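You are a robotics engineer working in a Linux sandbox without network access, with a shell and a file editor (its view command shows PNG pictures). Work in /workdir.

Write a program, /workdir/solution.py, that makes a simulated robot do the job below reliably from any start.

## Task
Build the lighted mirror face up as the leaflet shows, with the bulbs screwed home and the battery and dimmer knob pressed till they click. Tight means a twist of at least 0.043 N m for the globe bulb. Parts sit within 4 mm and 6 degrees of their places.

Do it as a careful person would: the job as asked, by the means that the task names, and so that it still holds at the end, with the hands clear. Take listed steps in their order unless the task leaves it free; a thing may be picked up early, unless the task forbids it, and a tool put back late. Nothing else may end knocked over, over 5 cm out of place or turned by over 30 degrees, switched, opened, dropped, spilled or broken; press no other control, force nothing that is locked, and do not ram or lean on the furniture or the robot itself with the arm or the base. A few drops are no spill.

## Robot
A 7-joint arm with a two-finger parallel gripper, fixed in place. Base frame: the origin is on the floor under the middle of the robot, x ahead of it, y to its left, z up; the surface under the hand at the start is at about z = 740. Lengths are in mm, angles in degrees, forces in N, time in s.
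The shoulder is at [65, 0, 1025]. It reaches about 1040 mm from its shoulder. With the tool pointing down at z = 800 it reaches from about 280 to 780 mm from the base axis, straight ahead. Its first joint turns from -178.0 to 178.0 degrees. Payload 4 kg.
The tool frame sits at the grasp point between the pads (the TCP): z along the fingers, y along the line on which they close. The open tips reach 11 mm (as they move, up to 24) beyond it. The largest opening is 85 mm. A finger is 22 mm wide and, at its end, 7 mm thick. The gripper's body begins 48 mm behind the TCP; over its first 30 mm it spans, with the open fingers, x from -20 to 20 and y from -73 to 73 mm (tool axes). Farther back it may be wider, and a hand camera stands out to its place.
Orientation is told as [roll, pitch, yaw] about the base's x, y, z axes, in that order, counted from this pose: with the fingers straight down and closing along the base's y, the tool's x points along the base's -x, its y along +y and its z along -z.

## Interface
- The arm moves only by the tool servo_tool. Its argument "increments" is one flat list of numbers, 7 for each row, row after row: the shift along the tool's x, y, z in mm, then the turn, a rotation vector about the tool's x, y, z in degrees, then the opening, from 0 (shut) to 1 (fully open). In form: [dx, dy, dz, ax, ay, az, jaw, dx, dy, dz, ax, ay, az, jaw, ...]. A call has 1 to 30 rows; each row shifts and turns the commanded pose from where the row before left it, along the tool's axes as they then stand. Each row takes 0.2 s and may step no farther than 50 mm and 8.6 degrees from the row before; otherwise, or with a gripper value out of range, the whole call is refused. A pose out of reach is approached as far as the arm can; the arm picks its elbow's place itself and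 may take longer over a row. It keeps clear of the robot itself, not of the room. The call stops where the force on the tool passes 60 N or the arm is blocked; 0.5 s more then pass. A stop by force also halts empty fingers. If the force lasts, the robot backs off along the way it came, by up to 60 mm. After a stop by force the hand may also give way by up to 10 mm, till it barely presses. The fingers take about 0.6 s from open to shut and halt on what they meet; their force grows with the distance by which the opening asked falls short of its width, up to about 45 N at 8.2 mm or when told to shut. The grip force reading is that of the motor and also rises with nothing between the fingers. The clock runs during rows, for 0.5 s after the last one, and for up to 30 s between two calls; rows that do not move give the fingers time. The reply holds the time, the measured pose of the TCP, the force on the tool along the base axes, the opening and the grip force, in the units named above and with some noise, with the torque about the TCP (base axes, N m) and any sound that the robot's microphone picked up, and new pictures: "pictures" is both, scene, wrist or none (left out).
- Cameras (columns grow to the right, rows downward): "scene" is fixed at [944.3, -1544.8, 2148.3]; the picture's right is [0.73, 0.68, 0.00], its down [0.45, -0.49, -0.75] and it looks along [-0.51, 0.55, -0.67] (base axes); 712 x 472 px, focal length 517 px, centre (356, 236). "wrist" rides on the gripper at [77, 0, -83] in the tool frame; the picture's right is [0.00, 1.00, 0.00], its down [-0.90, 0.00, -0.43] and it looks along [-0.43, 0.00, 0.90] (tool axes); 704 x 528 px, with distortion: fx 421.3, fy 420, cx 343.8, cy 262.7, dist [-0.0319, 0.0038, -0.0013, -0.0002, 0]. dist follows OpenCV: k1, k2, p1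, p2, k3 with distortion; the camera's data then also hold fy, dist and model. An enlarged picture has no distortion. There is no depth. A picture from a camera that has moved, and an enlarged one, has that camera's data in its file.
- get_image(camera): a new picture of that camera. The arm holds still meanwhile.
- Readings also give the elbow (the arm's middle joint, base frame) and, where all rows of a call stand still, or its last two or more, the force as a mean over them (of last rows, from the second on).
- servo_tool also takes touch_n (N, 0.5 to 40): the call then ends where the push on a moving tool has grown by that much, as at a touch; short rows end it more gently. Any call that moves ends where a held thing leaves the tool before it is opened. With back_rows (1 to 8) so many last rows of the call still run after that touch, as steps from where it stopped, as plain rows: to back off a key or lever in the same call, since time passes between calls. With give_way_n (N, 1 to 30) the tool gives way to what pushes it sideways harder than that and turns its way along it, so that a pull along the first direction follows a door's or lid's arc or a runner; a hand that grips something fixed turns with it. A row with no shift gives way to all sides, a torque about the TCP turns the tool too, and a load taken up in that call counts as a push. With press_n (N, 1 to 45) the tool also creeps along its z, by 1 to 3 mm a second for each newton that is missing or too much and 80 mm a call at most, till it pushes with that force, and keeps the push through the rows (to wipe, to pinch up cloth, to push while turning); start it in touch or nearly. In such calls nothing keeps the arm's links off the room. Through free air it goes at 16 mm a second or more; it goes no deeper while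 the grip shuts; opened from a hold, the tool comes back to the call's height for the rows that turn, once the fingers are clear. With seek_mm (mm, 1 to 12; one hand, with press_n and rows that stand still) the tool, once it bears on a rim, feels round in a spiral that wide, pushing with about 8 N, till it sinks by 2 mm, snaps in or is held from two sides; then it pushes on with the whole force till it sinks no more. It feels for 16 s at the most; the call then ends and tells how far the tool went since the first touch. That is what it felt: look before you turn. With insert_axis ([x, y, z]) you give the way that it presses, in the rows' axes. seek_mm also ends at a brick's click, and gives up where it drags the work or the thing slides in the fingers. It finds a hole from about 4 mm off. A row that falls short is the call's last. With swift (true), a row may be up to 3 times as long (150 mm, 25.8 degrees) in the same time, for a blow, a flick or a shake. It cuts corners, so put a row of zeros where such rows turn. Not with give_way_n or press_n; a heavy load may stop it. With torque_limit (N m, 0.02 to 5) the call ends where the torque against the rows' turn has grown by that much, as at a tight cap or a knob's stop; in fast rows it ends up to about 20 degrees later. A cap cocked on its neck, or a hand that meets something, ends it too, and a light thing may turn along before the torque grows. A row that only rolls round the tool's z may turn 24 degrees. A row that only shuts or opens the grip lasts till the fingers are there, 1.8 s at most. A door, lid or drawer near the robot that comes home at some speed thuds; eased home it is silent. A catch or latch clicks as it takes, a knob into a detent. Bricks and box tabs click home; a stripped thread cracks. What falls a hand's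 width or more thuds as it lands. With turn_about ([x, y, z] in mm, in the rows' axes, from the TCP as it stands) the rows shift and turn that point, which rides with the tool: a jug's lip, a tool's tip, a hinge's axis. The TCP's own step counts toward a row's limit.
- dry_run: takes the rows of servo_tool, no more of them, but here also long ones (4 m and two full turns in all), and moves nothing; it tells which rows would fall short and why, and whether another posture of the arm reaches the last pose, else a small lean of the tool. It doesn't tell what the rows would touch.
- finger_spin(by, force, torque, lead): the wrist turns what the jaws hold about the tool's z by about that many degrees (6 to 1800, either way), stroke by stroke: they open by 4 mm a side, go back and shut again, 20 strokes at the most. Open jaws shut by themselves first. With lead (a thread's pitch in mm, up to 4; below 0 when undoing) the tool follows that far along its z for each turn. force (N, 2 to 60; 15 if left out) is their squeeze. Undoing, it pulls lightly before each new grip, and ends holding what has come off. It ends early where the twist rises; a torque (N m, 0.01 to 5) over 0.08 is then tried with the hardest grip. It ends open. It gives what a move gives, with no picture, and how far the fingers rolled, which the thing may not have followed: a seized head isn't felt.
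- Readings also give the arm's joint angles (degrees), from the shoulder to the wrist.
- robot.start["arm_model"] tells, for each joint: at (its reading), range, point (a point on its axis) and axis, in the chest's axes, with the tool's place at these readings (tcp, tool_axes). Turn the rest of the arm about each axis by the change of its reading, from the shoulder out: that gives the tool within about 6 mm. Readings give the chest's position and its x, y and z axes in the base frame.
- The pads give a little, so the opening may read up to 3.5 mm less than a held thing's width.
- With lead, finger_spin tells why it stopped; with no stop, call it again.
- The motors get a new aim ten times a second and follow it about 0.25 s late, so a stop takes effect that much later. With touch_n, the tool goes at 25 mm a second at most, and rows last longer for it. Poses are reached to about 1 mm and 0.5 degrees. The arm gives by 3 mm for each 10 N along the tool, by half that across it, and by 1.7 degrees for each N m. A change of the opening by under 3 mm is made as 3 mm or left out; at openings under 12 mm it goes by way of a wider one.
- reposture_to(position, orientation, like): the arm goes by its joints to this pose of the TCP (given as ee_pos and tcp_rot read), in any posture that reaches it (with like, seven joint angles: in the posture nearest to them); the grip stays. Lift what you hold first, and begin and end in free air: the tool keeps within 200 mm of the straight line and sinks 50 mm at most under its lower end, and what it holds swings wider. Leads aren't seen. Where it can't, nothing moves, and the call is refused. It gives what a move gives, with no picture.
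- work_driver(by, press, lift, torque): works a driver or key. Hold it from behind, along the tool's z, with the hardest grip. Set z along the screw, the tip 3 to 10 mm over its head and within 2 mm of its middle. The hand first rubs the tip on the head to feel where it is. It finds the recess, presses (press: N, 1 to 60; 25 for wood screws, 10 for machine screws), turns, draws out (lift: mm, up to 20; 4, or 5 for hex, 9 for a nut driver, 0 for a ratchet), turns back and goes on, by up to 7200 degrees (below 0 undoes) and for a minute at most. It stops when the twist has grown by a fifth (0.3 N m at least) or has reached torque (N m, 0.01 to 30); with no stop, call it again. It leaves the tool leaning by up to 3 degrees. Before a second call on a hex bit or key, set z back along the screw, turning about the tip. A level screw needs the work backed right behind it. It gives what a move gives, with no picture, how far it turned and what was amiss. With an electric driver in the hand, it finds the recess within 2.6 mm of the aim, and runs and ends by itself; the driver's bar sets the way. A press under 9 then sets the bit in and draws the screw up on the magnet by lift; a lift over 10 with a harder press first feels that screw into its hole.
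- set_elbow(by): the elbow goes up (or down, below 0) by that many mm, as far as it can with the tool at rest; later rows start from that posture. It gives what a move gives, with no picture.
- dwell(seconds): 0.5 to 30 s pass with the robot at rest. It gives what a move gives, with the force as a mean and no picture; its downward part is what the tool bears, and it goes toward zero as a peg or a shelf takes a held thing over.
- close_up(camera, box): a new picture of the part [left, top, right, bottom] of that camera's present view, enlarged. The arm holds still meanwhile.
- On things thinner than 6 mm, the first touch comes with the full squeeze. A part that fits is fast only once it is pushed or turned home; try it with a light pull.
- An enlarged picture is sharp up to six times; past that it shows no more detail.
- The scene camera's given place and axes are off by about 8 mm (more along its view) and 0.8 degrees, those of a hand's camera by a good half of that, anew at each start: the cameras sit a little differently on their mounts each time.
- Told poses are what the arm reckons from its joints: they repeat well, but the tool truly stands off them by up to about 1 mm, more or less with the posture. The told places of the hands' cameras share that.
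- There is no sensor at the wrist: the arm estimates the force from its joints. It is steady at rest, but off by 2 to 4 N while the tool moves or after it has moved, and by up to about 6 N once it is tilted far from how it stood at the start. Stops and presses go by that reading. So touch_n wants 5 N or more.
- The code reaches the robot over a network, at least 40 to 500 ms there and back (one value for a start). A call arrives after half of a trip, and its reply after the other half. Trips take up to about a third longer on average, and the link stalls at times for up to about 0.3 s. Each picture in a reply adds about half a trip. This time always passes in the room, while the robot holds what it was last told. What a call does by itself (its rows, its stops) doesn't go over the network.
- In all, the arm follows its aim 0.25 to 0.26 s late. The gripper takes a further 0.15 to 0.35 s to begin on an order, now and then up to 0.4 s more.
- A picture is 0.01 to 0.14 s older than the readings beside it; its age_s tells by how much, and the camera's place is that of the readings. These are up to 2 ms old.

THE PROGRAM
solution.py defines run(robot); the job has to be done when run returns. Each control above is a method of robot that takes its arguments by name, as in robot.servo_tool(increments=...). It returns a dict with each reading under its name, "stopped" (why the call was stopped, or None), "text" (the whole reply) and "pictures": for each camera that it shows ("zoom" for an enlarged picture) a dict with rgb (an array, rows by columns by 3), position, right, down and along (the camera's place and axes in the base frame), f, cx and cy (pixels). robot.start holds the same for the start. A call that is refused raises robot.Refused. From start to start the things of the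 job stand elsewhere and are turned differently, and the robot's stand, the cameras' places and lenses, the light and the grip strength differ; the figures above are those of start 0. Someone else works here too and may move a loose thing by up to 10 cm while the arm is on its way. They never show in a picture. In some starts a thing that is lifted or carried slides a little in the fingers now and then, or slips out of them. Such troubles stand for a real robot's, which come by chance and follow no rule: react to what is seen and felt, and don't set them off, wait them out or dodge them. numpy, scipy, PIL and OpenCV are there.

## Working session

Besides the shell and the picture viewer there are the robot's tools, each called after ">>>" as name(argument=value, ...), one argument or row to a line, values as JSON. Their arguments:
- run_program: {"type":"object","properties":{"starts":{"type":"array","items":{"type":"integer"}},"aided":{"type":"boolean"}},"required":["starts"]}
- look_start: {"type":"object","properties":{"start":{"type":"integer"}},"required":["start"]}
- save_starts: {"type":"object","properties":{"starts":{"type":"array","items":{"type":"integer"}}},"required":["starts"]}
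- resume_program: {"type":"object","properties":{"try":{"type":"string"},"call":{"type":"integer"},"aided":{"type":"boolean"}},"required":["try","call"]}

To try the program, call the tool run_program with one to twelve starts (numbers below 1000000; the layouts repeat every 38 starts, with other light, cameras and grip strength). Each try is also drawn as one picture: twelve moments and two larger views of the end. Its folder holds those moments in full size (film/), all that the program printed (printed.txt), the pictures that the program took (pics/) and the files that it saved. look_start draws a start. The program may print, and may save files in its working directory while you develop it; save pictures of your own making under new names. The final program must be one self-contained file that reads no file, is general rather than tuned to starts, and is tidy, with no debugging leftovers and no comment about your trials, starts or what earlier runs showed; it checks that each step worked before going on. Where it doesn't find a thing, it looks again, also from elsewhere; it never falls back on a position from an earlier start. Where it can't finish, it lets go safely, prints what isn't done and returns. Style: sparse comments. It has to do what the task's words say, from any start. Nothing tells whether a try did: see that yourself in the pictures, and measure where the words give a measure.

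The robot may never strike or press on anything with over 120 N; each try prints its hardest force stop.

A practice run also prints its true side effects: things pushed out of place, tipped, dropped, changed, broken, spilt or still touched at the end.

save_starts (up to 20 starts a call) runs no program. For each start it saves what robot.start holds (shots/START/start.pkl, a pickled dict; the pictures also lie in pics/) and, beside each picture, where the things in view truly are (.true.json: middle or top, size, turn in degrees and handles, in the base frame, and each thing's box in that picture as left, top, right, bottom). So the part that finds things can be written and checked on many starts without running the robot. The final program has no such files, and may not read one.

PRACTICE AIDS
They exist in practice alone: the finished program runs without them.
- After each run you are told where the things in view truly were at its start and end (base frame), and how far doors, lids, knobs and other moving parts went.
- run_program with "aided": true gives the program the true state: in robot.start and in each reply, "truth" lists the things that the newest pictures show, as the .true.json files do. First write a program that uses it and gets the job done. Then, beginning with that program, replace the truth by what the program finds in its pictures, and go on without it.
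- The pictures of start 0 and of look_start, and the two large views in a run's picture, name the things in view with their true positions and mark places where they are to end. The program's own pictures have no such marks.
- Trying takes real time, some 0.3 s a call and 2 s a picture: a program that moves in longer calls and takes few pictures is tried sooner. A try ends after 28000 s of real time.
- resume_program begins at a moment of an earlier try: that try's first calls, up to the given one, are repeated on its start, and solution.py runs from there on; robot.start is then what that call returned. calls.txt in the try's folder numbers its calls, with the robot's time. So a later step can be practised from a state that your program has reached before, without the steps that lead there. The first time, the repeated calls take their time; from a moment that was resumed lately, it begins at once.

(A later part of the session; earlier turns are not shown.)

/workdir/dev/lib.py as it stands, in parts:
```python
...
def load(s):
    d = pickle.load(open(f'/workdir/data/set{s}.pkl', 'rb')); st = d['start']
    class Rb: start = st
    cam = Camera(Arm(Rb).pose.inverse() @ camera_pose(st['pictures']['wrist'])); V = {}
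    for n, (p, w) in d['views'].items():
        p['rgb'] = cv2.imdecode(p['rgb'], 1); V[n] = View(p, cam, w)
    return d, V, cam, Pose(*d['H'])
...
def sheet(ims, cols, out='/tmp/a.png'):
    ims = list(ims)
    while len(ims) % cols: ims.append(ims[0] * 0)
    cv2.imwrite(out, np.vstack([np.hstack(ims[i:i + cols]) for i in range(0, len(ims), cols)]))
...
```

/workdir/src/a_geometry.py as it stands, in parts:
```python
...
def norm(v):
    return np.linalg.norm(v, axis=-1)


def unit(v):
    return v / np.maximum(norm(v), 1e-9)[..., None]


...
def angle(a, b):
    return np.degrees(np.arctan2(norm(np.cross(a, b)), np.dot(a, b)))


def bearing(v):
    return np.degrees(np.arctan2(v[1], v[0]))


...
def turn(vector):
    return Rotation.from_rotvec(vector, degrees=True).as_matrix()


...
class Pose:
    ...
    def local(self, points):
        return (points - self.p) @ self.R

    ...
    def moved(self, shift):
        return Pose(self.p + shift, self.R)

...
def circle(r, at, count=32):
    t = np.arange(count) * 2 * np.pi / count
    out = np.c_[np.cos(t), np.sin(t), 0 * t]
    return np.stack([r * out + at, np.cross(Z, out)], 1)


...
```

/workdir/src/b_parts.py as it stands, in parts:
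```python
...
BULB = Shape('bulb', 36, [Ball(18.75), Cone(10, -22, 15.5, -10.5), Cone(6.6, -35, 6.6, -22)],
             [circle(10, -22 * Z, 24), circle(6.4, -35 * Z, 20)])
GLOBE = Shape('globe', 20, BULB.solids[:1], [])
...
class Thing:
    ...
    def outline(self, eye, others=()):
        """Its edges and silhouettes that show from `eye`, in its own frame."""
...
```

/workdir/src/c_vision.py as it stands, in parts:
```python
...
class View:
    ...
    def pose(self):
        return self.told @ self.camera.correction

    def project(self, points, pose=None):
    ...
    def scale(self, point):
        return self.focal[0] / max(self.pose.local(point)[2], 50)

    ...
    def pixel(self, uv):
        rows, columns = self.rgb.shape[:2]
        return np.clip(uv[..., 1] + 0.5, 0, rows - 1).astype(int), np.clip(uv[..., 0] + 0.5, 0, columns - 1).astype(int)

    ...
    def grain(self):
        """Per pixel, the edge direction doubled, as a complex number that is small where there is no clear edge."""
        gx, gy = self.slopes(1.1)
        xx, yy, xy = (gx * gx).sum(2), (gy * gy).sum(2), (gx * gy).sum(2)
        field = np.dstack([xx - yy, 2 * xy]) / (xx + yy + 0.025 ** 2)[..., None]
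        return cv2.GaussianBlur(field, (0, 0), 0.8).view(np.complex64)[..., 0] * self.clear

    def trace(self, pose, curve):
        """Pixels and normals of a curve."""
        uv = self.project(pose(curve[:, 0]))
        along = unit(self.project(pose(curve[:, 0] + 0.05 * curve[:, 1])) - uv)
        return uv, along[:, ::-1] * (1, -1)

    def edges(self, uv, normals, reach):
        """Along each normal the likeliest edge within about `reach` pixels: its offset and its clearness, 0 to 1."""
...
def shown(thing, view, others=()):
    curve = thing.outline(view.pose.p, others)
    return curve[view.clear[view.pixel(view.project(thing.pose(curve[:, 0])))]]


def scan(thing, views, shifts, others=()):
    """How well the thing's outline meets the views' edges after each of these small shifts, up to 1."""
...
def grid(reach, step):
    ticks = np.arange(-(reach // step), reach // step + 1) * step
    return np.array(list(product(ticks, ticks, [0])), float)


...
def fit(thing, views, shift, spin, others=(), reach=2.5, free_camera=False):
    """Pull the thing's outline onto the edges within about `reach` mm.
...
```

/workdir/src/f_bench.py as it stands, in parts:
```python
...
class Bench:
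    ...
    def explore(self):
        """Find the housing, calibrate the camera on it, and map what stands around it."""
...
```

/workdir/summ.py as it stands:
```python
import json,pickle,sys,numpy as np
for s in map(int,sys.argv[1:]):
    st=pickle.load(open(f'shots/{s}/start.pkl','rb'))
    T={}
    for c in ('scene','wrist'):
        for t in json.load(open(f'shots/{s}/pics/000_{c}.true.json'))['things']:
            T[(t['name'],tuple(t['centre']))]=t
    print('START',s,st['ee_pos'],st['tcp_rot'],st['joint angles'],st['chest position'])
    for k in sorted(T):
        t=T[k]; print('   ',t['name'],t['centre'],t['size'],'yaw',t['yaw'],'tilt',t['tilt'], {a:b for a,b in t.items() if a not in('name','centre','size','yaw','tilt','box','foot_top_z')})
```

```bash
cd /workdir && ls runs | tail -30; cat runs/012_start0/solution.py | tail -70; echo ------; tail -40 runs/013_start0/solution.py; python summ.py 24
```

```text
002_start1
004_start0
005_start0
006_start0
007_start0
008_start0
009_start0
010_start0
011_start0
012_start0
013_start0
014_start0
015_start0
016_start0
017_start0
018_start0
019_start1
019_start24
019_start7
020_start22
020_start24
020_start33
        for _ in range(n):
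            p1, R1, P, A = s.fk(q)
            e = np.r_[(p - p1) / 300, Rot.from_matrix(R @ R1.T).as_rotvec()]
            if np.abs(e).max() < 2e-3: return q
            J = np.r_[np.cross(A, p1 - P).T / 300, A.T]
            d = np.degrees(J.T @ np.linalg.solve(J @ J.T + 1e-3 * np.eye(6), e))
            q = np.clip(q + d * min(1, 25 / np.abs(d).max()), s.lim[:, 0], s.lim[:, 1])
    def margin(s, q):
        return np.minimum(q - s.lim[:, 0], s.lim[:, 1] - q).min()
    def follow(s, path, q):
        out = []
        for p, R in path:
            q = s.ik(p, R, q, 25)
            if q is None: return None
            out.append(q)
        return out
Z = np.array([0, 0, 1.])
class F:
    def __init__(s, c, yaw):
        s.o = np.array([c[0], c[1], 0.]); s.R = Rot.from_euler('z', yaw, degrees=True).as_matrix()
    def __call__(s, u, v, z): return s.o + s.R @ [u, v, z]
    def loc(s, p): return (np.array(p) - s.o) @ s.R
HF = F((329.9, 541.9), -44.92)
def rx(a): return Rot.from_euler('x', a, degrees=True).as_matrix()
def flat(al, th):
    zt = np.array([np.sin(np.radians(al)), np.cos(np.radians(al)), 0]); y = -Z
    return HF.R @ rx(-th) @ np.c_[np.cross(y, zt), y, zt]
def show(a, names, cam='scene'):
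    o = a.r.get_image(camera=cam)
    for t in o.get('truth', []):
        if any(n in t['name'] for n in names): print('   TRUE', t['name'], HF.loc(t['centre']).round(1), t['yaw'], t['tilt'], t['foot_top_z'])
def dw(a, t=0.6):
    o = a.take(a.r.dwell(seconds=t)); print('   dwell', HF.loc(a.p).round(1), o['tcp_rot'], 'F', o['wrist_force'], 'M', o['moment'], o['grip_width'])
def torpy(R): return Rot.from_matrix(R @ R0).as_euler('xyz', degrees=True)
def repost(a, p, R, q):
    o = a.take(a.r.reposture_to(position=[float(x) for x in p], orientation=[float(x) for x in torpy(R)], like=[float(x) for x in q]))
    print('repost', np.round(a.p - p, 1), o['joint angles'], o['stopped'])
def joints(a, k, q, step=50):
    q0 = np.array(a.o['joint angles']); n = int(np.ceil(np.abs(q - q0).max() / step))
    for i in range(1, n + 1):
        qi = q0 + (q - q0) * i / n; p, R = k.fk(qi)[:2]; print(p.round()); repost(a, p, R, qi)
def pane(a):
    o = a.r.get_image(camera='wrist')
    return [t for t in o['truth'] if 'pane' in t['name']][0]
def err(a, tag=''):
    print(tag, 'err', (a.p - a.cp).round(1), np.degrees(Rot.from_matrix(a.R @ a.cR.T).as_rotvec()).round(1), a.o['wrist_force'], a.o['moment'], a.o['clock'])
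def run(robot):
    a = Arm(robot); k = Kin(robot.start)
    al = 15; u0 = -30
    a.go(HF(-50, -100, 900), down(-30)); err(a); a.take(robot.dwell(seconds=1)); err(a)
    for d in ([.3, 0, 0], [.3, 0, 0], [.3, 0, 0], [-.3, 0, 0], [-.3, 0, 0], [0, 0, 0], [0, 0, 0], [0, 0, -20], [0, 0, -20], [0, 0, 40], [0, 0, -20], [30, 0, 0], [-30, 0, 0], [30, 0, 0], [-30, 0, 0]):
        a.go(a.cp + d); err(a, str(d))
    a.go(HF(-250, -250, 1050), down(30), jaw=22 / 85)
    th, depth, step = 27, 0, 3
    c = np.array([-295.3, -25]); piv = HF(c[0] + u0, 24, 770)
    def edge(phi): return piv + HF.R @ rx(-phi) @ [0, c[1] - 110 - 24, 0]
    def at(phi, th, w, depth):
        R = flat(al, th)
        return edge(phi) + R @ [0, -w / 2, depth], R
    p, R = at(0, th, 18, depth)
    a.go(p - R[:, 2] * 60 + 130 * Z, R); err(a)
    a.go(p - R[:, 2] * 45, R, jaw=22 / 85); err(a)
    a.go(p, R, step=10); err(a)
    a.go(p, R, jaw=0)
    a.go(*at(11, 11, 3, depth), step=step, ang=step / 2)
    a.go(HF(c[0] + u0, -135, 860), flat(al, 8), step=8, ang=2)
    def ins(d, du=0, dv=0, phi=8):
        return HF(u0 + du, 68 + dv, 808 - d) + HF.R @ rx(-phi) @ [0, -178, 1.5], flat(al, phi)
    a.go(*ins(-10), step=20); err(a); show(a, ['pane', 'hous'], 'wrist'); print(HF.loc(a.p), a.o['joint angles'])
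    a.pic('w0'); a.pic('s0', 'scene', box=[500, 125, 618, 213])
------
def show(a, names, cam='scene'):
    o = a.r.get_image(camera=cam)
    for t in o.get('truth', []):
        if any(n in t['name'] for n in names): print('   TRUE', t['name'], HF.loc(t['centre']).round(1), t['yaw'], t['tilt'], t['foot_top_z'])
def dw(a, t=0.6):
    o = a.take(a.r.dwell(seconds=t)); print('   dwell', HF.loc(a.p).round(1), o['tcp_rot'], 'F', o['wrist_force'], 'M', o['moment'], o['grip_width'])
def torpy(R): return Rot.from_matrix(R @ R0).as_euler('xyz', degrees=True)
def repost(a, p, R, q):
    o = a.take(a.r.reposture_to(position=[float(x) for x in p], orientation=[float(x) for x in torpy(R)], like=[float(x) for x in q]))
    print('repost', np.round(a.p - p, 1), o['joint angles'], o['stopped'])
def joints(a, k, q, step=50):
    q0 = np.array(a.o['joint angles']); n = int(np.ceil(np.abs(q - q0).max() / step))
    for i in range(1, n + 1):
        qi = q0 + (q - q0) * i / n; p, R = k.fk(qi)[:2]; print(p.round()); repost(a, p, R, qi)
def truth(a, name):
    o = a.r.get_image(camera='wrist')
    return [t for t in o['truth'] if name in t['name']]
def err(a, tag=''):
    print(tag, 'e', ((a.p - a.cp) @ HF.R).round(1), (np.degrees(Rot.from_matrix(a.R @ a.cR.T).as_rotvec()) @ HF.R).round(1), 'F', (a.o['wrist_force'] @ HF.R).round(1), 'M', (a.o['moment'] @ HF.R).round(2), a.o['grip_width'], a.o['stopped'] or '', *[l for l in a.o['text'].split('\n') if l.split(':')[0] not in ('clock','ee_pos','tcp_rot','wrist_force','moment','grip_width','gripper_force','joint angles','elbow','chest position','chest axes',"joints allow a turn about the tool's z of")])
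def run(robot):
    a = Arm(robot); a.jaw = 0
    al = 15; u0 = -30
    def ins(d, du=0, dv=0, phi=8):
        return HF(u0 + du, 68 + dv, 808 - d) + HF.R @ rx(-phi) @ [0, -178, 1.5], flat(al, phi)
    a.cp, a.cR = ins(-10)
    for du, dv in ((0, 0), (2, 0), (3, 0), (5, 0), (-2, 0), (-3, 0), (0, 2), (0, 3), (0, 5), (0, -2), (0, -3), (0, 0)):
        a.go(*ins(-5, du, dv)); m = np.array(a.o['moment']); f = np.array(a.o['wrist_force'])
        a.go(*ins(7, du, dv), step=3); print(du, dv, 'dM', ((a.o['moment'] - m) @ HF.R).round(2), 'dF', ((a.o['wrist_force'] - f) @ HF.R).round(1), (np.degrees(Rot.from_matrix(a.R @ a.cR.T).as_rotvec()) @ HF.R).round(1), a.o['grip_width'], (a.o['moment'] @ HF.R).round(2))
        if (du, dv) in ((0, 0), (5, 0)): a.pic(f'w{du}')
        a.go(*ins(-5, du, dv), step=6)
    show(a, ['pane', 'hous'], 'wrist')
    a.go(*ins(14), step=3); err(a)
    def edge(z, th, depth, w=22):
        R = flat(al, th); return HF(u0, -110, z) + R @ [0, -w / 2, depth], R
    a.go(*edge(808, 27, 0), jaw=22 / 85, step=3, ang=3); err(a); show(a, ['pane'], 'wrist'); a.pic('s1', 'scene', box=[500, 125, 618, 213])
    a.go(*edge(800, 35, -12), step=3, ang=3); err(a); show(a, ['pane'], 'wrist'); a.pic('s2', 'scene', box=[500, 125, 618, 213])
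    a.go(*edge(783, 35, -14), step=3, ang=3); err(a); show(a, ['pane'], 'wrist'); a.pic('s3', 'scene', box=[500, 125, 618, 213])
    a.go(*edge(783, 35, -60), step=10); err(a); show(a, ['pane', 'hous'], 'wrist')
    a.go(a.cp + 100 * Z)
    a.go(HF(0, -60, 960), down(30, 10), jaw=1); a.pic('w9')
START 24 [195.1, 431.7, 1022.9] [0.0, 0.0, 0.1] [72.2, 20.9, -0.3, 84.9, 0.1, 74.2, 107.5] [0.0, 0.0, 1024.9]
    battery pack [272.0, 526.0, 754.0] [70.0, 45.0, 16.0] yaw 74.0 tilt 0 {}
    black dimmer knob [180.0, 597.0, 754.0] [26.0, 26.0, 16.0] yaw -87.0 tilt 0 {}
    globe bulb [465.0, 485.0, 762.0] [38.0, 38.0, 54.0] yaw 99.0 tilt 68 {}
    globe bulb [566.0, 447.0, 775.0] [38.0, 38.0, 54.0] yaw -46.0 tilt 0 {}
    globe bulb [611.0, 326.0, 762.0] [38.0, 38.0, 54.0] yaw 27.0 tilt 68 {}
    globe bulb [615.0, 397.0, 775.0] [38.0, 38.0, 54.0] yaw -46.0 tilt 0 {}
    globe bulb [616.0, 496.0, 775.0] [38.0, 38.0, 54.0] yaw -46.0 tilt 0 {}
    globe bulb [749.0, 570.0, 756.0] [38.0, 38.0, 54.0] yaw -69.0 tilt 68 {}
    mirror housing [388.0, 630.0, 777.0] [250.0, 190.0, 62.0] yaw -46.0 tilt 0 {}
    mirror pane [164.0, 823.0, 771.0] [280.0, 220.0, 3.0] yaw -46.0 tilt 0 {}
    trim ring [328.0, 457.0, 753.0] [35.0, 35.0, 14.0] yaw 170.0 tilt 0 {}
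    trim ring [466.0, 352.0, 753.0] [35.0, 35.0, 14.0] yaw -46.0 tilt 0 {}
    trim ring [488.0, 416.0, 753.0] [35.0, 35.0, 14.0] yaw 148.0 tilt 0 {}
    trim ring [532.0, 255.0, 753.0] [35.0, 35.0, 14.0] yaw -168.0 tilt 0 {}
    trim ring [537.0, 338.0, 753.0] [35.0, 35.0, 14.0] yaw 54.0 tilt 0 {}
    trim ring [690.0, 351.0, 753.0] [35.0, 35.0, 14.0] yaw -72.0 tilt 0 {}
```

View /workdir/start0/pics/000_scene.png

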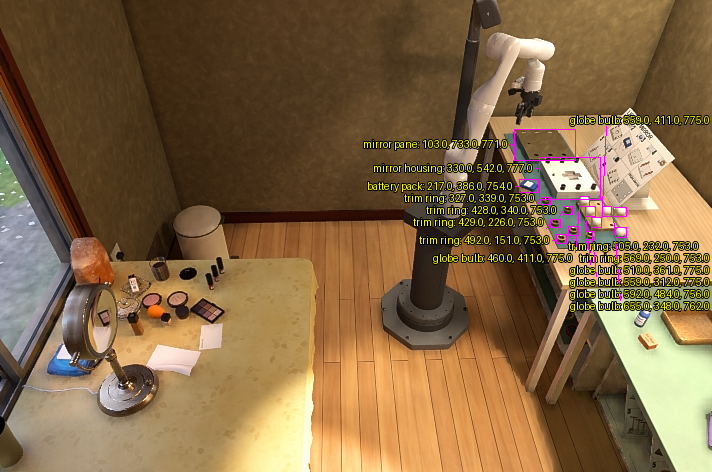

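View /workdir/start0/pics/000_wrist.png

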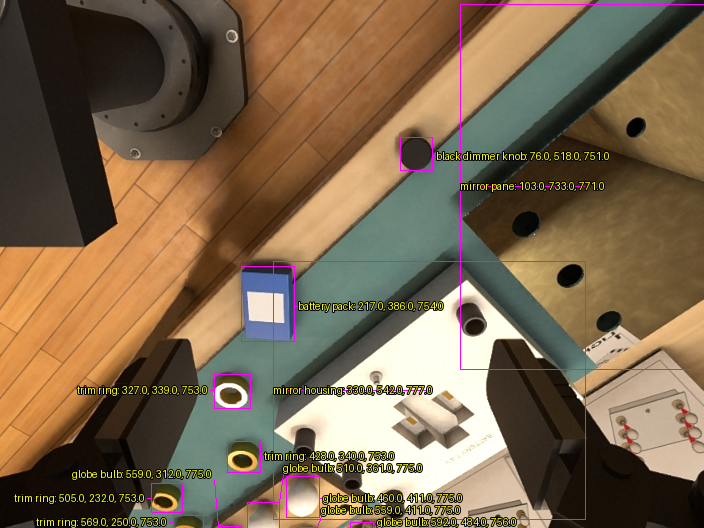

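```bash
cd /workdir && cat >> dev/lib.py <<'EOF'
class Replay:
    """feeds recorded replies back, so that explore() can be re-run offline"""
    class Refused(Exception): pass
    def __init__(s, folder):
        s.start, s.calls = pickle.load(open(f'/workdir/runs/{folder}/calls.pkl', 'rb')); s.i = 0
    def reply(s, i):
        o = dict(s.calls[i][2]); o['pictures'] = {n: {**p, 'rgb': cv2.imdecode(p['rgb'], 1)} for n, p in o['pictures'].items()}; return o
    def view(s, i, cam):
        w = next(c[2]['grip_width'] for c in s.calls[i::-1] if c[2] and 'grip_width' in c[2])
        return View(s.reply(i)['pictures']['wrist'], cam, w)
    def __getattr__(s, name):
        def call(**k):
            assert s.calls[s.i][0] == name, (s.i, name, s.calls[s.i][0]); s.i += 1
            if s.calls[s.i - 1][2] is None: raise s.Refused()
            return s.reply(s.i - 1)
        return call
def say(*a): print(*[round(float(x), 2) if isinstance(x, (float, np.floating)) else x for x in a])
EOF
cat > /tmp/t1.py <<'EOF'
exec(open('/workdir/dev/lib.py').read())
for s in (24,22,33):
    r = Replay(f'020_start{s}'); b = Bench(r); views = b.explore()
    close = [(r.view(i-2, b.camera), r.view(i, b.camera), c[3][-1]) for i, c in enumerate(r.calls) if isinstance(c[3][-1], dict)]
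    T = {}
    for tr in [r.start['truth']] + [c[2]['truth'] for c in r.calls if c[0] == 'get_image']:
        for t in tr: T[(t['name'], tuple(np.round(np.array(t['centre']) / 15)))] = t
    pickle.dump((b.things, b.frame, b.table, b.camera, views, close, list(T.values())), open(f'/workdir/data/ex{s}.pkl', 'wb'))
    print(len(views), len(close), [c[2]['name'] for c in close]); print(close[0][2])
    if s == 33: sheet([v.rgb[:, :, ::-1] for v in views[:12]], 4); 
EOF
python /tmp/t1.py; python -c "
import cv2; im=cv2.imread('/tmp/a.png'); cv2.imwrite('/tmp/a.png', cv2.resize(im,None,fx=.68,fy=.68,interpolation=cv2.INTER_AREA))"
```

```text
housing [391.68 629.94 782.04] -45.58
calibrated 0.75 [387.47 629.91 785.52] [-2.59  1.95 -3.83] [-0.14 -0.14  0.09]
tray 0.6 [255.04  35.19  21.71] [0.12 0.07 0.01]
leaflet 0.63 [-39.27 146.71   0.94] [0.7  2.2  1.08]
pane 0.8 [-294.9   -25.23   32.61] [0.13 0.03 0.02]
12 7 ['globe bulb', 'trim ring', 'globe bulb', 'globe bulb', 'globe bulb', 'battery pack', 'black dimmer knob']
{'name': 'globe bulb', 'centre': [611.0, 326.0, 762.0], 'size': [38.0, 38.0, 54.0], 'yaw': 27.0, 'tilt': 68, 'foot_top_z': [731.0, 792.0]}
housing [359.29 365.1  785.84] -45.07
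calibrated 0.75 [366.18 365.22 785.12] [ 3.59 -5.18  0.73] [ 0.2  -0.01 -0.12]
tray 0.57 [255.43  34.79  21.63] [ 0.36 -0.04 -0.04]
leaflet 0.87 [-31.7  153.93   6.03] [-0.21  2.14  1.14]
pane 0.78 [-295.25  -24.93   32.57] [ 0.13  0.27 -0.  ]
12 9 ['globe bulb', 'globe bulb', 'trim ring', 'globe bulb', 'globe bulb', 'globe bulb', 'trim ring', 'battery pack', 'black dimmer knob']
{'name': 'globe bulb', 'centre': [675.0, 162.0, 762.0], 'size': [38.0, 38.0, 54.0], 'yaw': -152.0, 'tilt': 67, 'foot_top_z': [733.0, 791.0]}
housing [399.08 473.26 790.13] -44.99
calibrated 0.69 [400.75 471.44 785.05] [2.71 1.56 5.07] [ 0.18 -0.02 -0.03]
tray 0.6 [255.35  35.08  21.15] [ 0.26 -0.01 -0.  ]
leaflet 0.88 [-21.65 157.69   4.05] [-0.53  1.35  1.07]
pane 0.72 [-295.11  -25.06   32.39] [ 0.12  0.11 -0.01]
12 9 ['globe bulb', 'trim ring', 'globe bulb', 'globe bulb', 'trim ring', 'globe bulb', 'globe bulb', 'battery pack', 'black dimmer knob']
{'name': 'globe bulb', 'centre': [807.0, 257.0, 757.0], 'size': [38.0, 38.0, 54.0], 'yaw': 129.0, 'tilt': 80, 'foot_top_z': [727.0, 788.0]}
```

View /tmp/a.png

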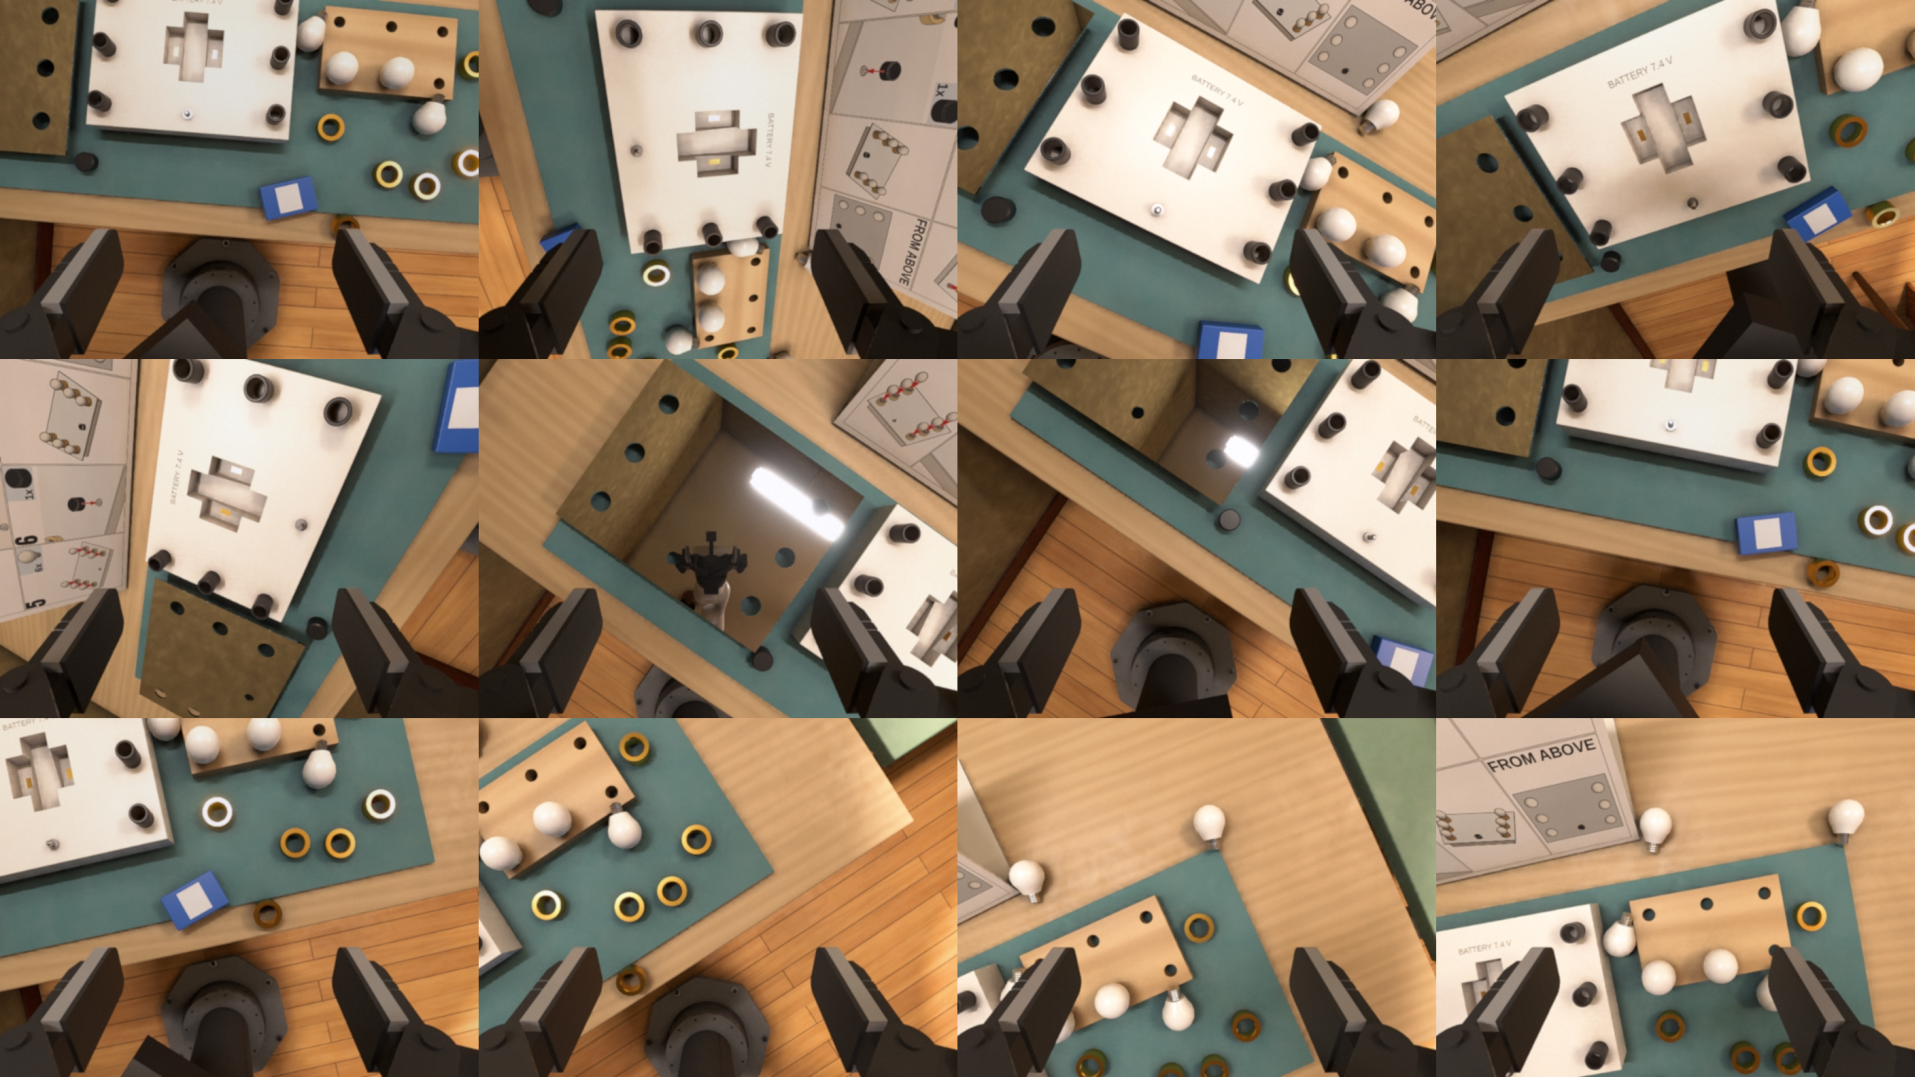

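```bash
cd /workdir && cat > /tmp/t2.py <<'EOF'
exec(open('/workdir/dev/lib.py').read())
ims=[]
for s in (24,22,33):
    things, frame, table, cam, views, close, T = pickle.load(open(f'data/ex{s}.pkl','rb'))
    for a,b,t in close:
        for v in (a,b):
            c = v.project(np.array(t['centre'])); k=v.scale(np.array(t['centre']))
            im = cv2.getRectSubPix(v.rgb[:,:,::-1].copy(), (int(90*k),int(90*k)), tuple(c)); ims.append(cv2.resize(im,(200,200),interpolation=cv2.INTER_CUBIC))
sheet(ims,10)
EOF
python /tmp/t2.py; cat > /tmp/t3.py <<'EOF'
exec(open('/workdir/dev/lib.py').read())
import json
for s in range(38):
    T={}
    for c in ('scene','wrist'):
        for t in json.load(open(f'shots/{s}/pics/000_{c}.true.json'))['things'] if isinstance(json.load(open(f'shots/{s}/pics/000_{c}.true.json')),dict) else json.load(open(f'shots/{s}/pics/000_{c}.true.json')):
            T[(t['name'],tuple(t['centre']))]=t
    h=[t for t in T.values() if 'housing' in t['name']][0]; H=Pose((*h['centre'][:2],0),turn(h['yaw']*Z))
    out=[]
    for t in T.values():
        if t['tilt']>3 and any(k in t['name'] for k in ('bulb','ring','knob','pack')):
            q=H.local(np.array(t['centre'])); out.append(f"{t['name'].split()[-1][0]}({q[0]:.0f},{q[1]:.0f},{q[2]:.0f};{t['tilt']})")
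    print(s,h['centre'][:2],' '.join(out))
EOF
ls shots/0/pics; python /tmp/t3.py
```

```text
000_scene.json
000_scene.png
000_scene.true.json
000_wrist.json
000_wrist.png
000_wrist.true.json
0 [330.0, 542.0] p(30,-190,754;8) b(226,144,756;68) b(367,93,762;68) k(-163,-197,751;16)
1 [330.0, 471.0] p(1,-189,754;9) b(239,-199,757;80) b(380,-126,762;68) b(189,186,756;68)
2 [365.0, 506.0] b(142,-59,762;68) b(301,-129,762;68) b(320,155,756;68)
3 [365.0, 436.0] r(140,-201,750;11) b(187,-136,762;68) b(370,-176,761;64) b(279,190,756;68)
4 [436.0, 506.0] r(387,-191,752;17) p(76,-190,754;8) b(391,-74,762;68) b(251,145,756;68)
5 [360.0, 594.0] r(-37,-187,753;20) b(174,-75,762;68) b(333,-46,763;80) b(366,64,762;68)
6 [400.0, 542.0] b(379,68,763;80) b(322,153,756;68) b(387,-52,762;68)
7 [383.0, 476.0] r(342,-201,750;11) b(363,1,766;100) b(366,161,756;68) b(275,130,765;139)
8 [330.0, 542.0] r(262,-199,750;12) p(57,-199,752;10) b(363,-20,766;100) b(326,163,756;68) b(414,66,762;68)
9 [365.0, 506.0] r(221,-199,750;11) p(6,-192,753;8) b(383,-9,762;68) b(416,93,762;68) b(257,194,756;68) b(326,-176,762;68)
10 [400.0, 542.0] b(112,-132,762;68) b(385,-170,762;68) b(385,25,762;68) b(349,202,756;68)
11 [400.0, 542.0] b(183,-127,762;68) b(235,-68,762;68) b(310,144,756;68)
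12 [365.0, 436.0] r(-41,-192,751;15) b(294,-79,762;68) b(354,-52,762;68)
13 [506.0, 506.0] r(-62,-199,750;11) b(194,-148,762;68) b(387,-86,762;68) b(425,49,761;64) b(371,190,756;67)
14 [365.0, 515.0] b(366,-14,762;68) b(272,154,756;68) b(234,-135,762;68)
15 [259.0, 542.0] b(388,49,762;67) b(181,107,762;67) b(265,145,756;68)
16 [330.0, 612.0] b(190,-59,762;67) b(375,-9,762;68) b(224,177,756;68) b(349,112,761;64)
17 [353.0, 427.0] b(417,58,762;68) b(222,143,756;68) b(337,108,762;68)
18 [471.0, 471.0] r(104,-200,750;11) r(302,-203,750;10) b(366,-10,766;100) b(377,78,762;68)
19 [436.0, 436.0] r(106,-198,750;12) b(182,-77,762;68) b(320,142,757;80)
20 [330.0, 400.0] p(112,-190,754;8) b(397,-49,762;68) b(145,138,756;68) b(298,169,756;68)
21 [330.0, 612.0] r(146,-202,750;10) b(400,-136,762;67) b(416,45,762;67) b(256,139,756;67)
22 [365.0, 365.0] r(258,-200,750;11) r(134,-202,750;11) b(187,-201,756;68) b(176,105,762;67) b(363,76,762;67)
23 [471.0, 471.0] b(297,-219,755;64) b(387,-76,762;68) b(404,84,762;68)
24 [388.0, 630.0] b(158,-45,762;68) b(294,218,756;68) b(374,-51,762;68)
25 [459.0, 493.0] b(108,-145,762;68) b(318,-79,762;68)
26 [400.0, 612.0] b(315,-48,762;68) b(397,104,762;68) b(366,42,762;68)
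27 [420.0, 521.0] r(-132,-199,750;12) b(141,-207,756;68) b(383,-28,762;68) b(424,82,762;67)
28 [259.0, 542.0] r(252,-196,751;13) b(18,-184,761;64) b(367,-25,762;68) b(308,168,756;68) b(251,105,766;100) b(365,79,762;68)
29 [436.0, 436.0] b(393,34,762;68) b(353,136,756;67)
30 [330.0, 542.0] b(134,-222,755;64) b(375,-81,762;68) b(191,195,756;68) b(368,93,762;68) b(243,-127,762;68)
31 [294.0, 436.0] r(190,-191,752;17) b(366,83,766;100) b(335,143,756;68) b(188,132,756;68) b(245,-146,762;68)
32 [259.0, 471.0] b(360,-16,762;68) b(281,173,756;67)
33 [400.0, 471.0] r(218,-202,750;10) b(315,-42,766;100) b(150,54,765;95) b(211,168,756;68) b(439,136,757;80)
34 [471.0, 471.0] r(387,-193,751;14) p(-75,-202,752;8) b(390,-88,762;68) b(366,95,762;68)
35 [283.0, 450.0] p(66,-193,753;8) b(200,143,756;68) b(361,43,766;100) b(403,100,762;68) b(386,-82,762;68) b(264,147,756;67)
36 [398.0, 542.0] b(300,171,756;68) b(332,-54,762;67) b(371,63,762;67) k(-74,-189,753;28)
37 [365.0, 436.0] r(198,-201,750;11) b(184,-134,762;68) b(201,-49,762;68) b(352,177,756;67) b(226,-122,762;68) b(307,156,756;68) k(-199,-190,753;27)
```

View /tmp/a.png

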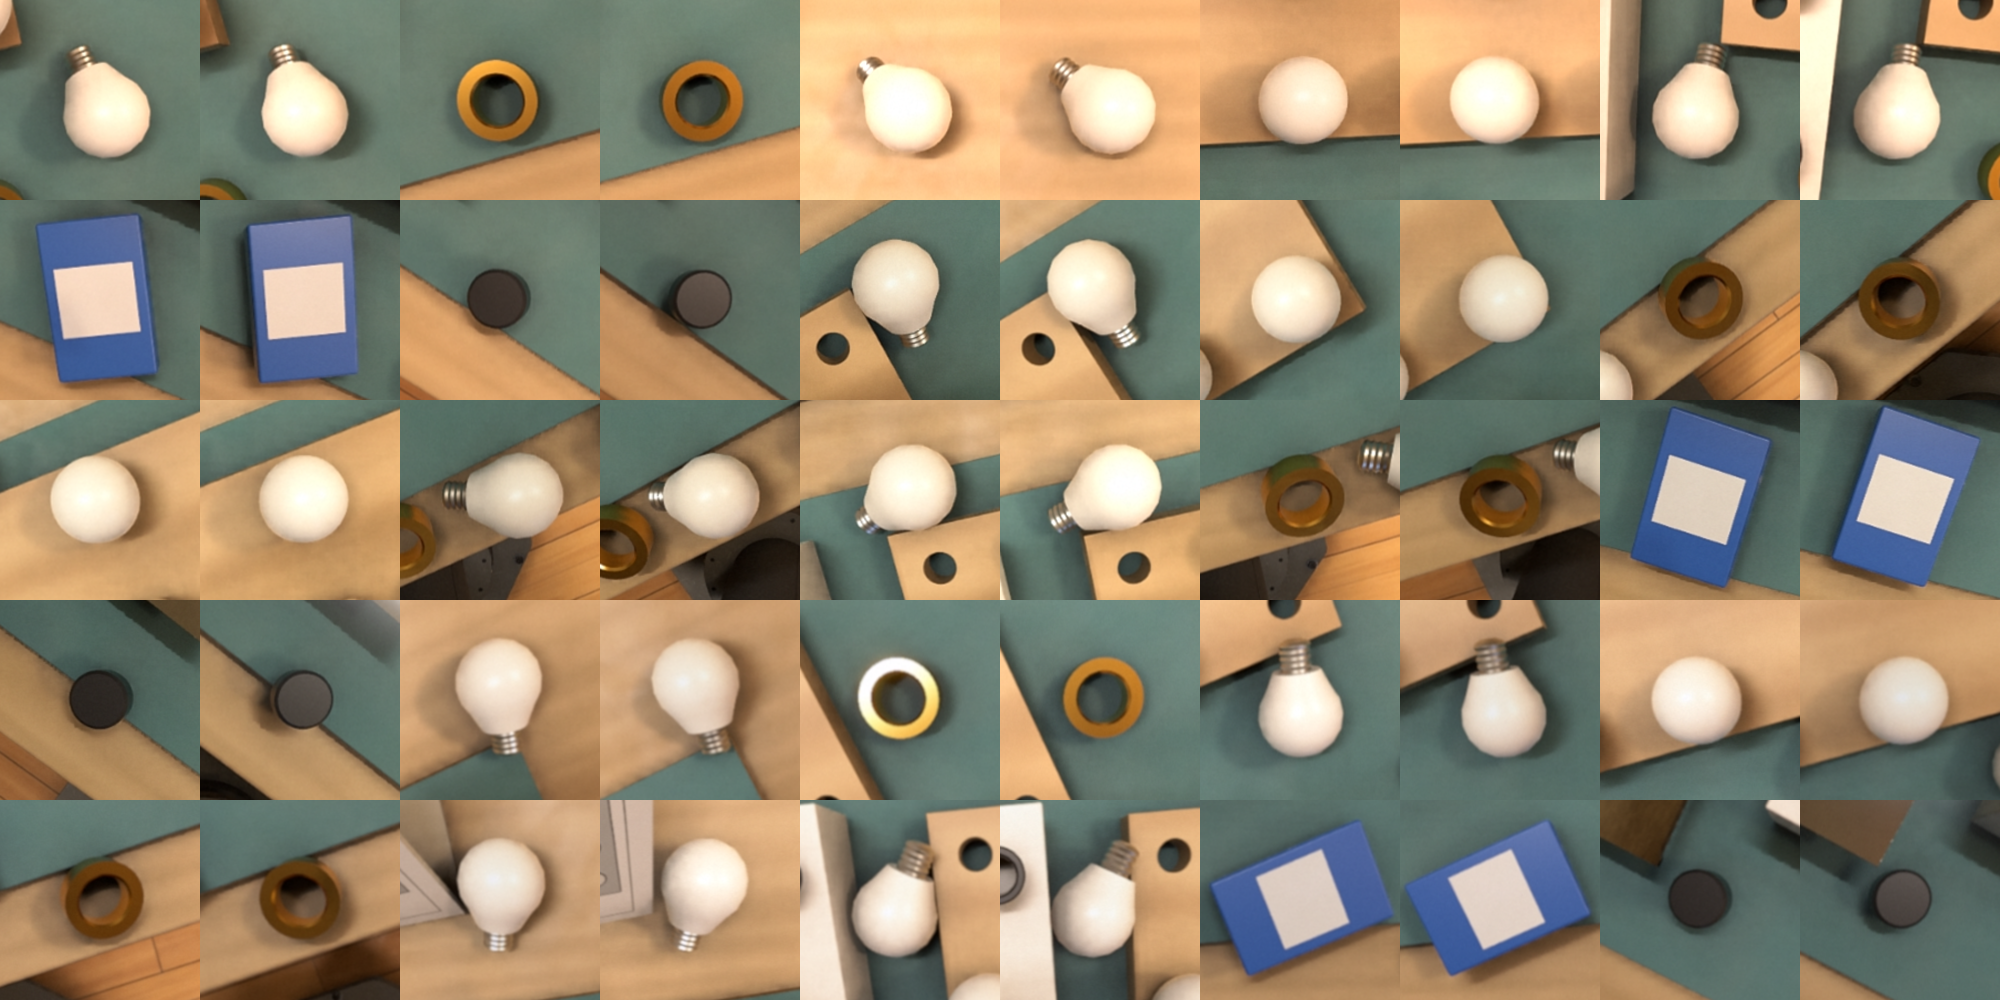

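```bash
cd /workdir && cat > /tmp/t4.py <<'EOF'
exec(open('/workdir/dev/lib.py').read())
ims=[]
for s in (24,22,33):
    things, frame, table, cam, views, close, T = pickle.load(open(f'data/ex{s}.pkl','rb'))
    for a,b,t in close:
        if 'bulb' not in t['name'] or t['tilt']<5: continue
        vs=[a,b]; g=Thing(GLOBE,Pose(np.array(t['centre'])+3*Z)); sh=np.concatenate([grid(14,1)+z*Z for z in range(-6,7,2)])
        sc=scan(g,vs,sh); g.pose=g.pose.moved(sh[sc.argmax()]); ag=fit(g,vs,2,.01)
        best=[]
        for tl,az in product((0,68,85,100,120,140),range(0,360,10)):
            th=Thing(BULB,Pose(g.pose.p,turn(az*Z)@turn(tl*Y))); e=0
            for v in vs:
                uv,n=v.trace(th.pose,th.outline(v.pose.p)); px=v.pixel(uv); e+=((v.grain[px]*np.conj((n@[1,1j])**2)).real-.3*v.clear[px]).sum()
            best.append((e,tl,az,th))
        best.sort(key=lambda x:-x[0]); th=best[0][3]; a2=fit(th,vs,1,(6,6,.01),reach=2.5)
        print(s,t['centre'],t['tilt'],'globe',g.pose.p,round(ag,2),[(round(x[0]),x[1],x[2]) for x in best[:4]],round(a2,2),'tilt',round(angle(th.pose.R[:,2],Z),1),'mid',th.pose((0,0,-8)))
        # rectified picture in the plane of the axis facing the camera
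        v=a; ax=th.pose.R[:,2]; side=unit(np.cross(ax,v.pose.p-th.pose.p)); K=6
        zz,rr=np.meshgrid(np.arange(24,-42,-1/K),np.arange(-24,24,1/K),indexing='ij'); uv=v.project(th.pose.p+zz[...,None]*ax+rr[...,None]*side).astype(np.float32)
        im=cv2.remap(v.rgb[:,:,::-1],uv[...,0],uv[...,1],cv2.INTER_CUBIC)
        for p in th.pose(th.outline(v.pose.p)[:,0]):
            n=np.cross(ax,side); d=p-v.pose.p; q=v.pose.p+d*((th.pose.p-v.pose.p)@n)/(d@n)-th.pose.p
            cv2.circle(im,(int((q@side+24)*K),int((24-q@ax)*K)),1,(0,0,255),-1)
        ims.append(im)
sheet(ims,5)
EOF
python /tmp/t4.py
```

```text
24 [611.0, 326.0, 762.0] 68 globe [606.63 320.29 764.16] 0.7 [(64, 68, 240), (63, 68, 230), (54, 85, 240), (50, 85, 230)] 0.72 tilt 61.4 mid [610.54 326.21 760.59]
24 [749.0, 570.0, 756.0] 68 globe [747.78 563.04 757.97] 0.67 [(56, 68, 270), (50, 68, 260), (41, 68, 280), (41, 0, 340)] 0.73 tilt 64.8 mid [748.54 570.25 754.95]
24 [465.0, 485.0, 762.0] 68 globe [458.9  480.33 763.93] 0.7 [(70, 68, 220), (59, 68, 210), (47, 85, 220), (46, 68, 230)] 0.76 tilt 60.6 mid [464.32 484.74 760.16]
22 [675.0, 162.0, 762.0] 67 globe [681.65 166.76 763.97] 0.74 [(70, 68, 40), (60, 68, 50), (48, 0, 210), (48, 0, 180)] 0.75 tilt 62.1 mid [676.1  162.26 760.44]
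22 [355.0, 91.0, 756.0] 68 globe [359.6   84.08 757.34] 0.7 [(64, 68, 300), (55, 68, 290), (48, 68, 310), (48, 0, 20)] 0.76 tilt 64.4 mid [356.56  90.6  754.44]
22 [564.0, 315.0, 762.0] 67 globe [572.47 312.21 764.35] 0.73 [(58, 68, 330), (53, 68, 340), (47, 0, 330), (47, 0, 300)] 0.73 tilt 64.0 mid [565.92 315.22 761.25]
33 [807.0, 257.0, 757.0] 80 globe [814.19 260.77 757.53] 0.69 [(67, 68, 30), (56, 68, 40), (52, 85, 30), (50, 85, 40)] 0.71 tilt 68.0 mid [807.77 257.05 754.68]
33 [593.0, 218.0, 766.0] 100 globe [586.5  214.25 763.11] 0.7 [(72, 100, 210), (52, 0, 290), (52, 0, 320), (52, 0, 260)] 0.67 tilt 101.2 mid [592.88 218.   763.73]
33 [668.0, 441.0, 756.0] 68 globe [675.2  444.65 757.08] 0.67 [(59, 68, 30), (58, 68, 20), (46, 85, 30), (45, 0, 130)] 0.67 tilt 60.3 mid [669.01 441.38 753.22]
33 [544.0, 403.0, 765.0] 95 globe [536.65 400.58 763.73] 0.67 [(50, 100, 200), (49, 85, 200), (47, 68, 200), (47, 68, 190)] 0.72 tilt 95.9 mid [543.7  402.66 763.37]
```

View /tmp/a.png

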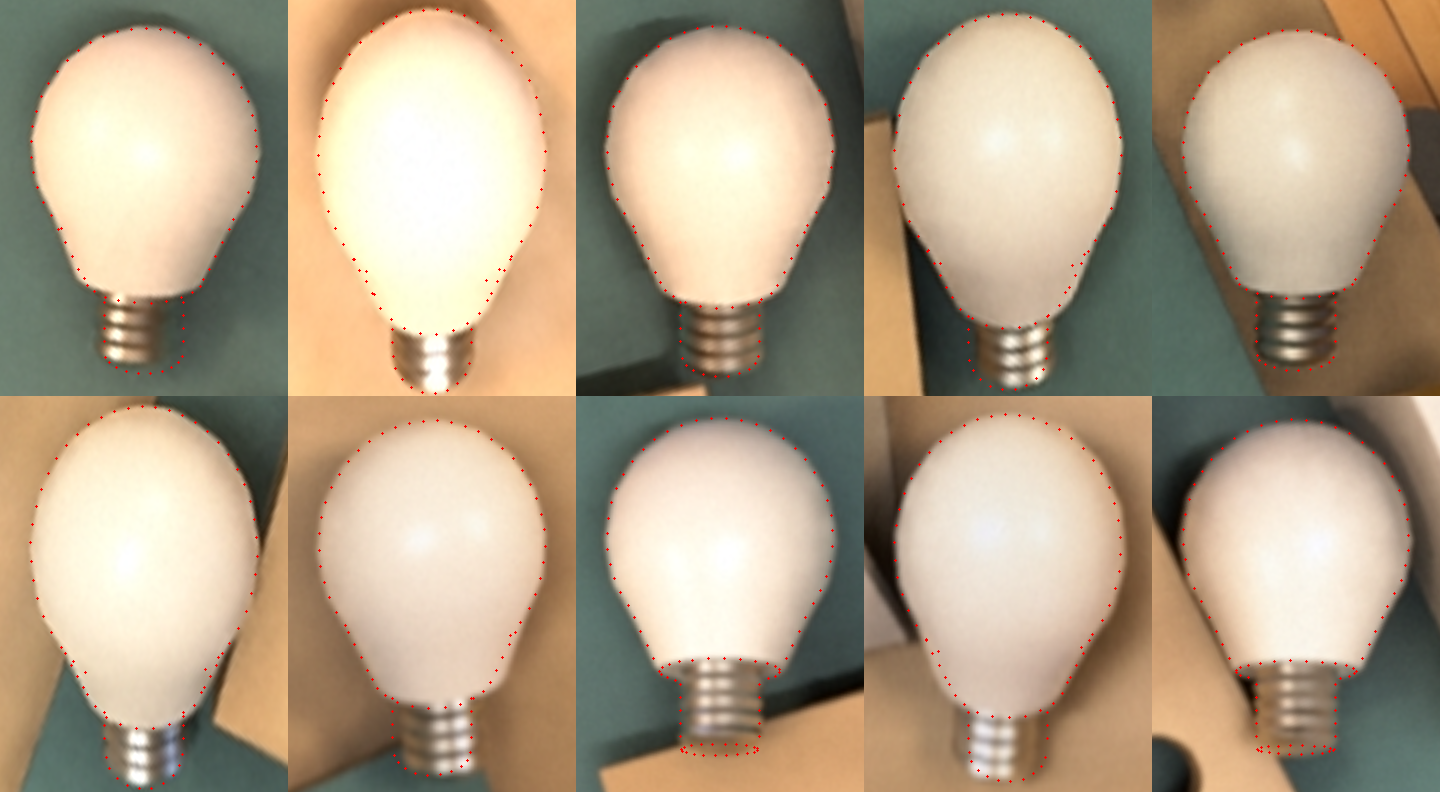

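```bash
cd /workdir && cat > /tmp/t5.py <<'EOF'
exec(open('/workdir/dev/lib.py').read())
cases=[]
for s in (24,22,33):
    things, frame, table, cam, views, close, T = pickle.load(open(f'data/ex{s}.pkl','rb'))
    for a,b,t in close:
        if 'bulb' not in t['name'] or t['tilt']<5: continue
        vs=[a,b]; g=Thing(GLOBE,Pose(np.array(t['centre'])+3*Z)); sh=np.concatenate([grid(14,1)+z*Z for z in range(-6,7,2)])
        sc=scan(g,vs,sh); g.pose=g.pose.moved(sh[sc.argmax()]); ag=fit(g,vs,2,.01)
        az=bearing(g.pose.p-t['centre']); th=Thing(BULB,Pose(g.pose.p,turn(az*Z)@turn(t['tilt']*Y)))
        fit(th,vs,1,(6,.01,.01)); cases.append((th,vs,t))
def offs(curve_of):
    out=[]
    for th,vs,t in cases:
        for v in vs:
            c=curve_of(th,v)
            if not len(c): continue
            uv,n=v.trace(th.pose,c); o,cl=v.edges(uv,n,1.5*v.scale(th.pose.p))
            out+=[(c[i,0],uv[i]+n[i]*o[i],n[i],cl[i],th,v,c[i]) for i in range(len(c)) if cl[i]>.6]
    return out
# residual radial / axial by profile point
import collections
res=collections.defaultdict(list)
for p,spot,n,cl,th,v,c in offs(lambda th,v: shown(th,v)):
    r=np.hypot(*p[:2]); rad=np.r_[p[:2]/max(r,1e-6),0]; uv=v.project(th.pose(p))
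    J=[(v.project(th.pose(p+d))-uv)@n for d in (rad,Z)]
    if abs(norm(p)-18.75)<.01: key=('ball',int(p[2]//6)*6); J=[(v.project(th.pose(p+unit(p)))-uv)@n,0]
    elif abs(p[2]+22)<.01: key=('neck',0)
    elif abs(p[2]+35)<.01: key=('tip',0)
    else: key=('side',round(p[2])); J[1]=0
    res[key].append((*J,(spot-uv)@n))
for k in sorted(res):
    A=np.array(res[k]); x=least_squares(lambda x:np.r_[A[:,:2]@x-A[:,2],.01*x],[0,0],loss='cauchy',f_scale=.5).x; print(k,len(A),x, np.std(A[:,:2]@x-A[:,2]).round(2))
EOF
python /tmp/t5.py
```

```text
('ball', -18) 1 [-0.59  0.  ] 0.0
('ball', -12) 125 [0.29 0.  ] 0.53
('ball', -6) 107 [0.16 0.  ] 0.33
('ball', 0) 108 [0.1 0. ] 0.49
('ball', 6) 122 [0.06 0.  ] 0.77
('ball', 12) 221 [-0.08  0.  ] 0.38
('ball', 18) 36 [-0.04  0.  ] 0.4
('neck', 0) 230 [0.05 0.25] 0.7
('side', -33) 27 [0.02 0.  ] 2.22
('side', -31) 33 [-0.05  0.  ] 2.03
('side', -28) 26 [-0.  0.] 1.78
('side', -26) 21 [0.06 0.  ] 2.74
('side', -24) 6 [0.26 0.  ] 2.48
('side', -20) 40 [0.23 0.  ] 0.47
('side', -17) 40 [0.21 0.  ] 0.41
('side', -15) 40 [0.18 0.  ] 0.37
('side', -13) 40 [0.15 0.  ] 0.34
('tip', 0) 168 [-2.17  0.36] 2.05
```

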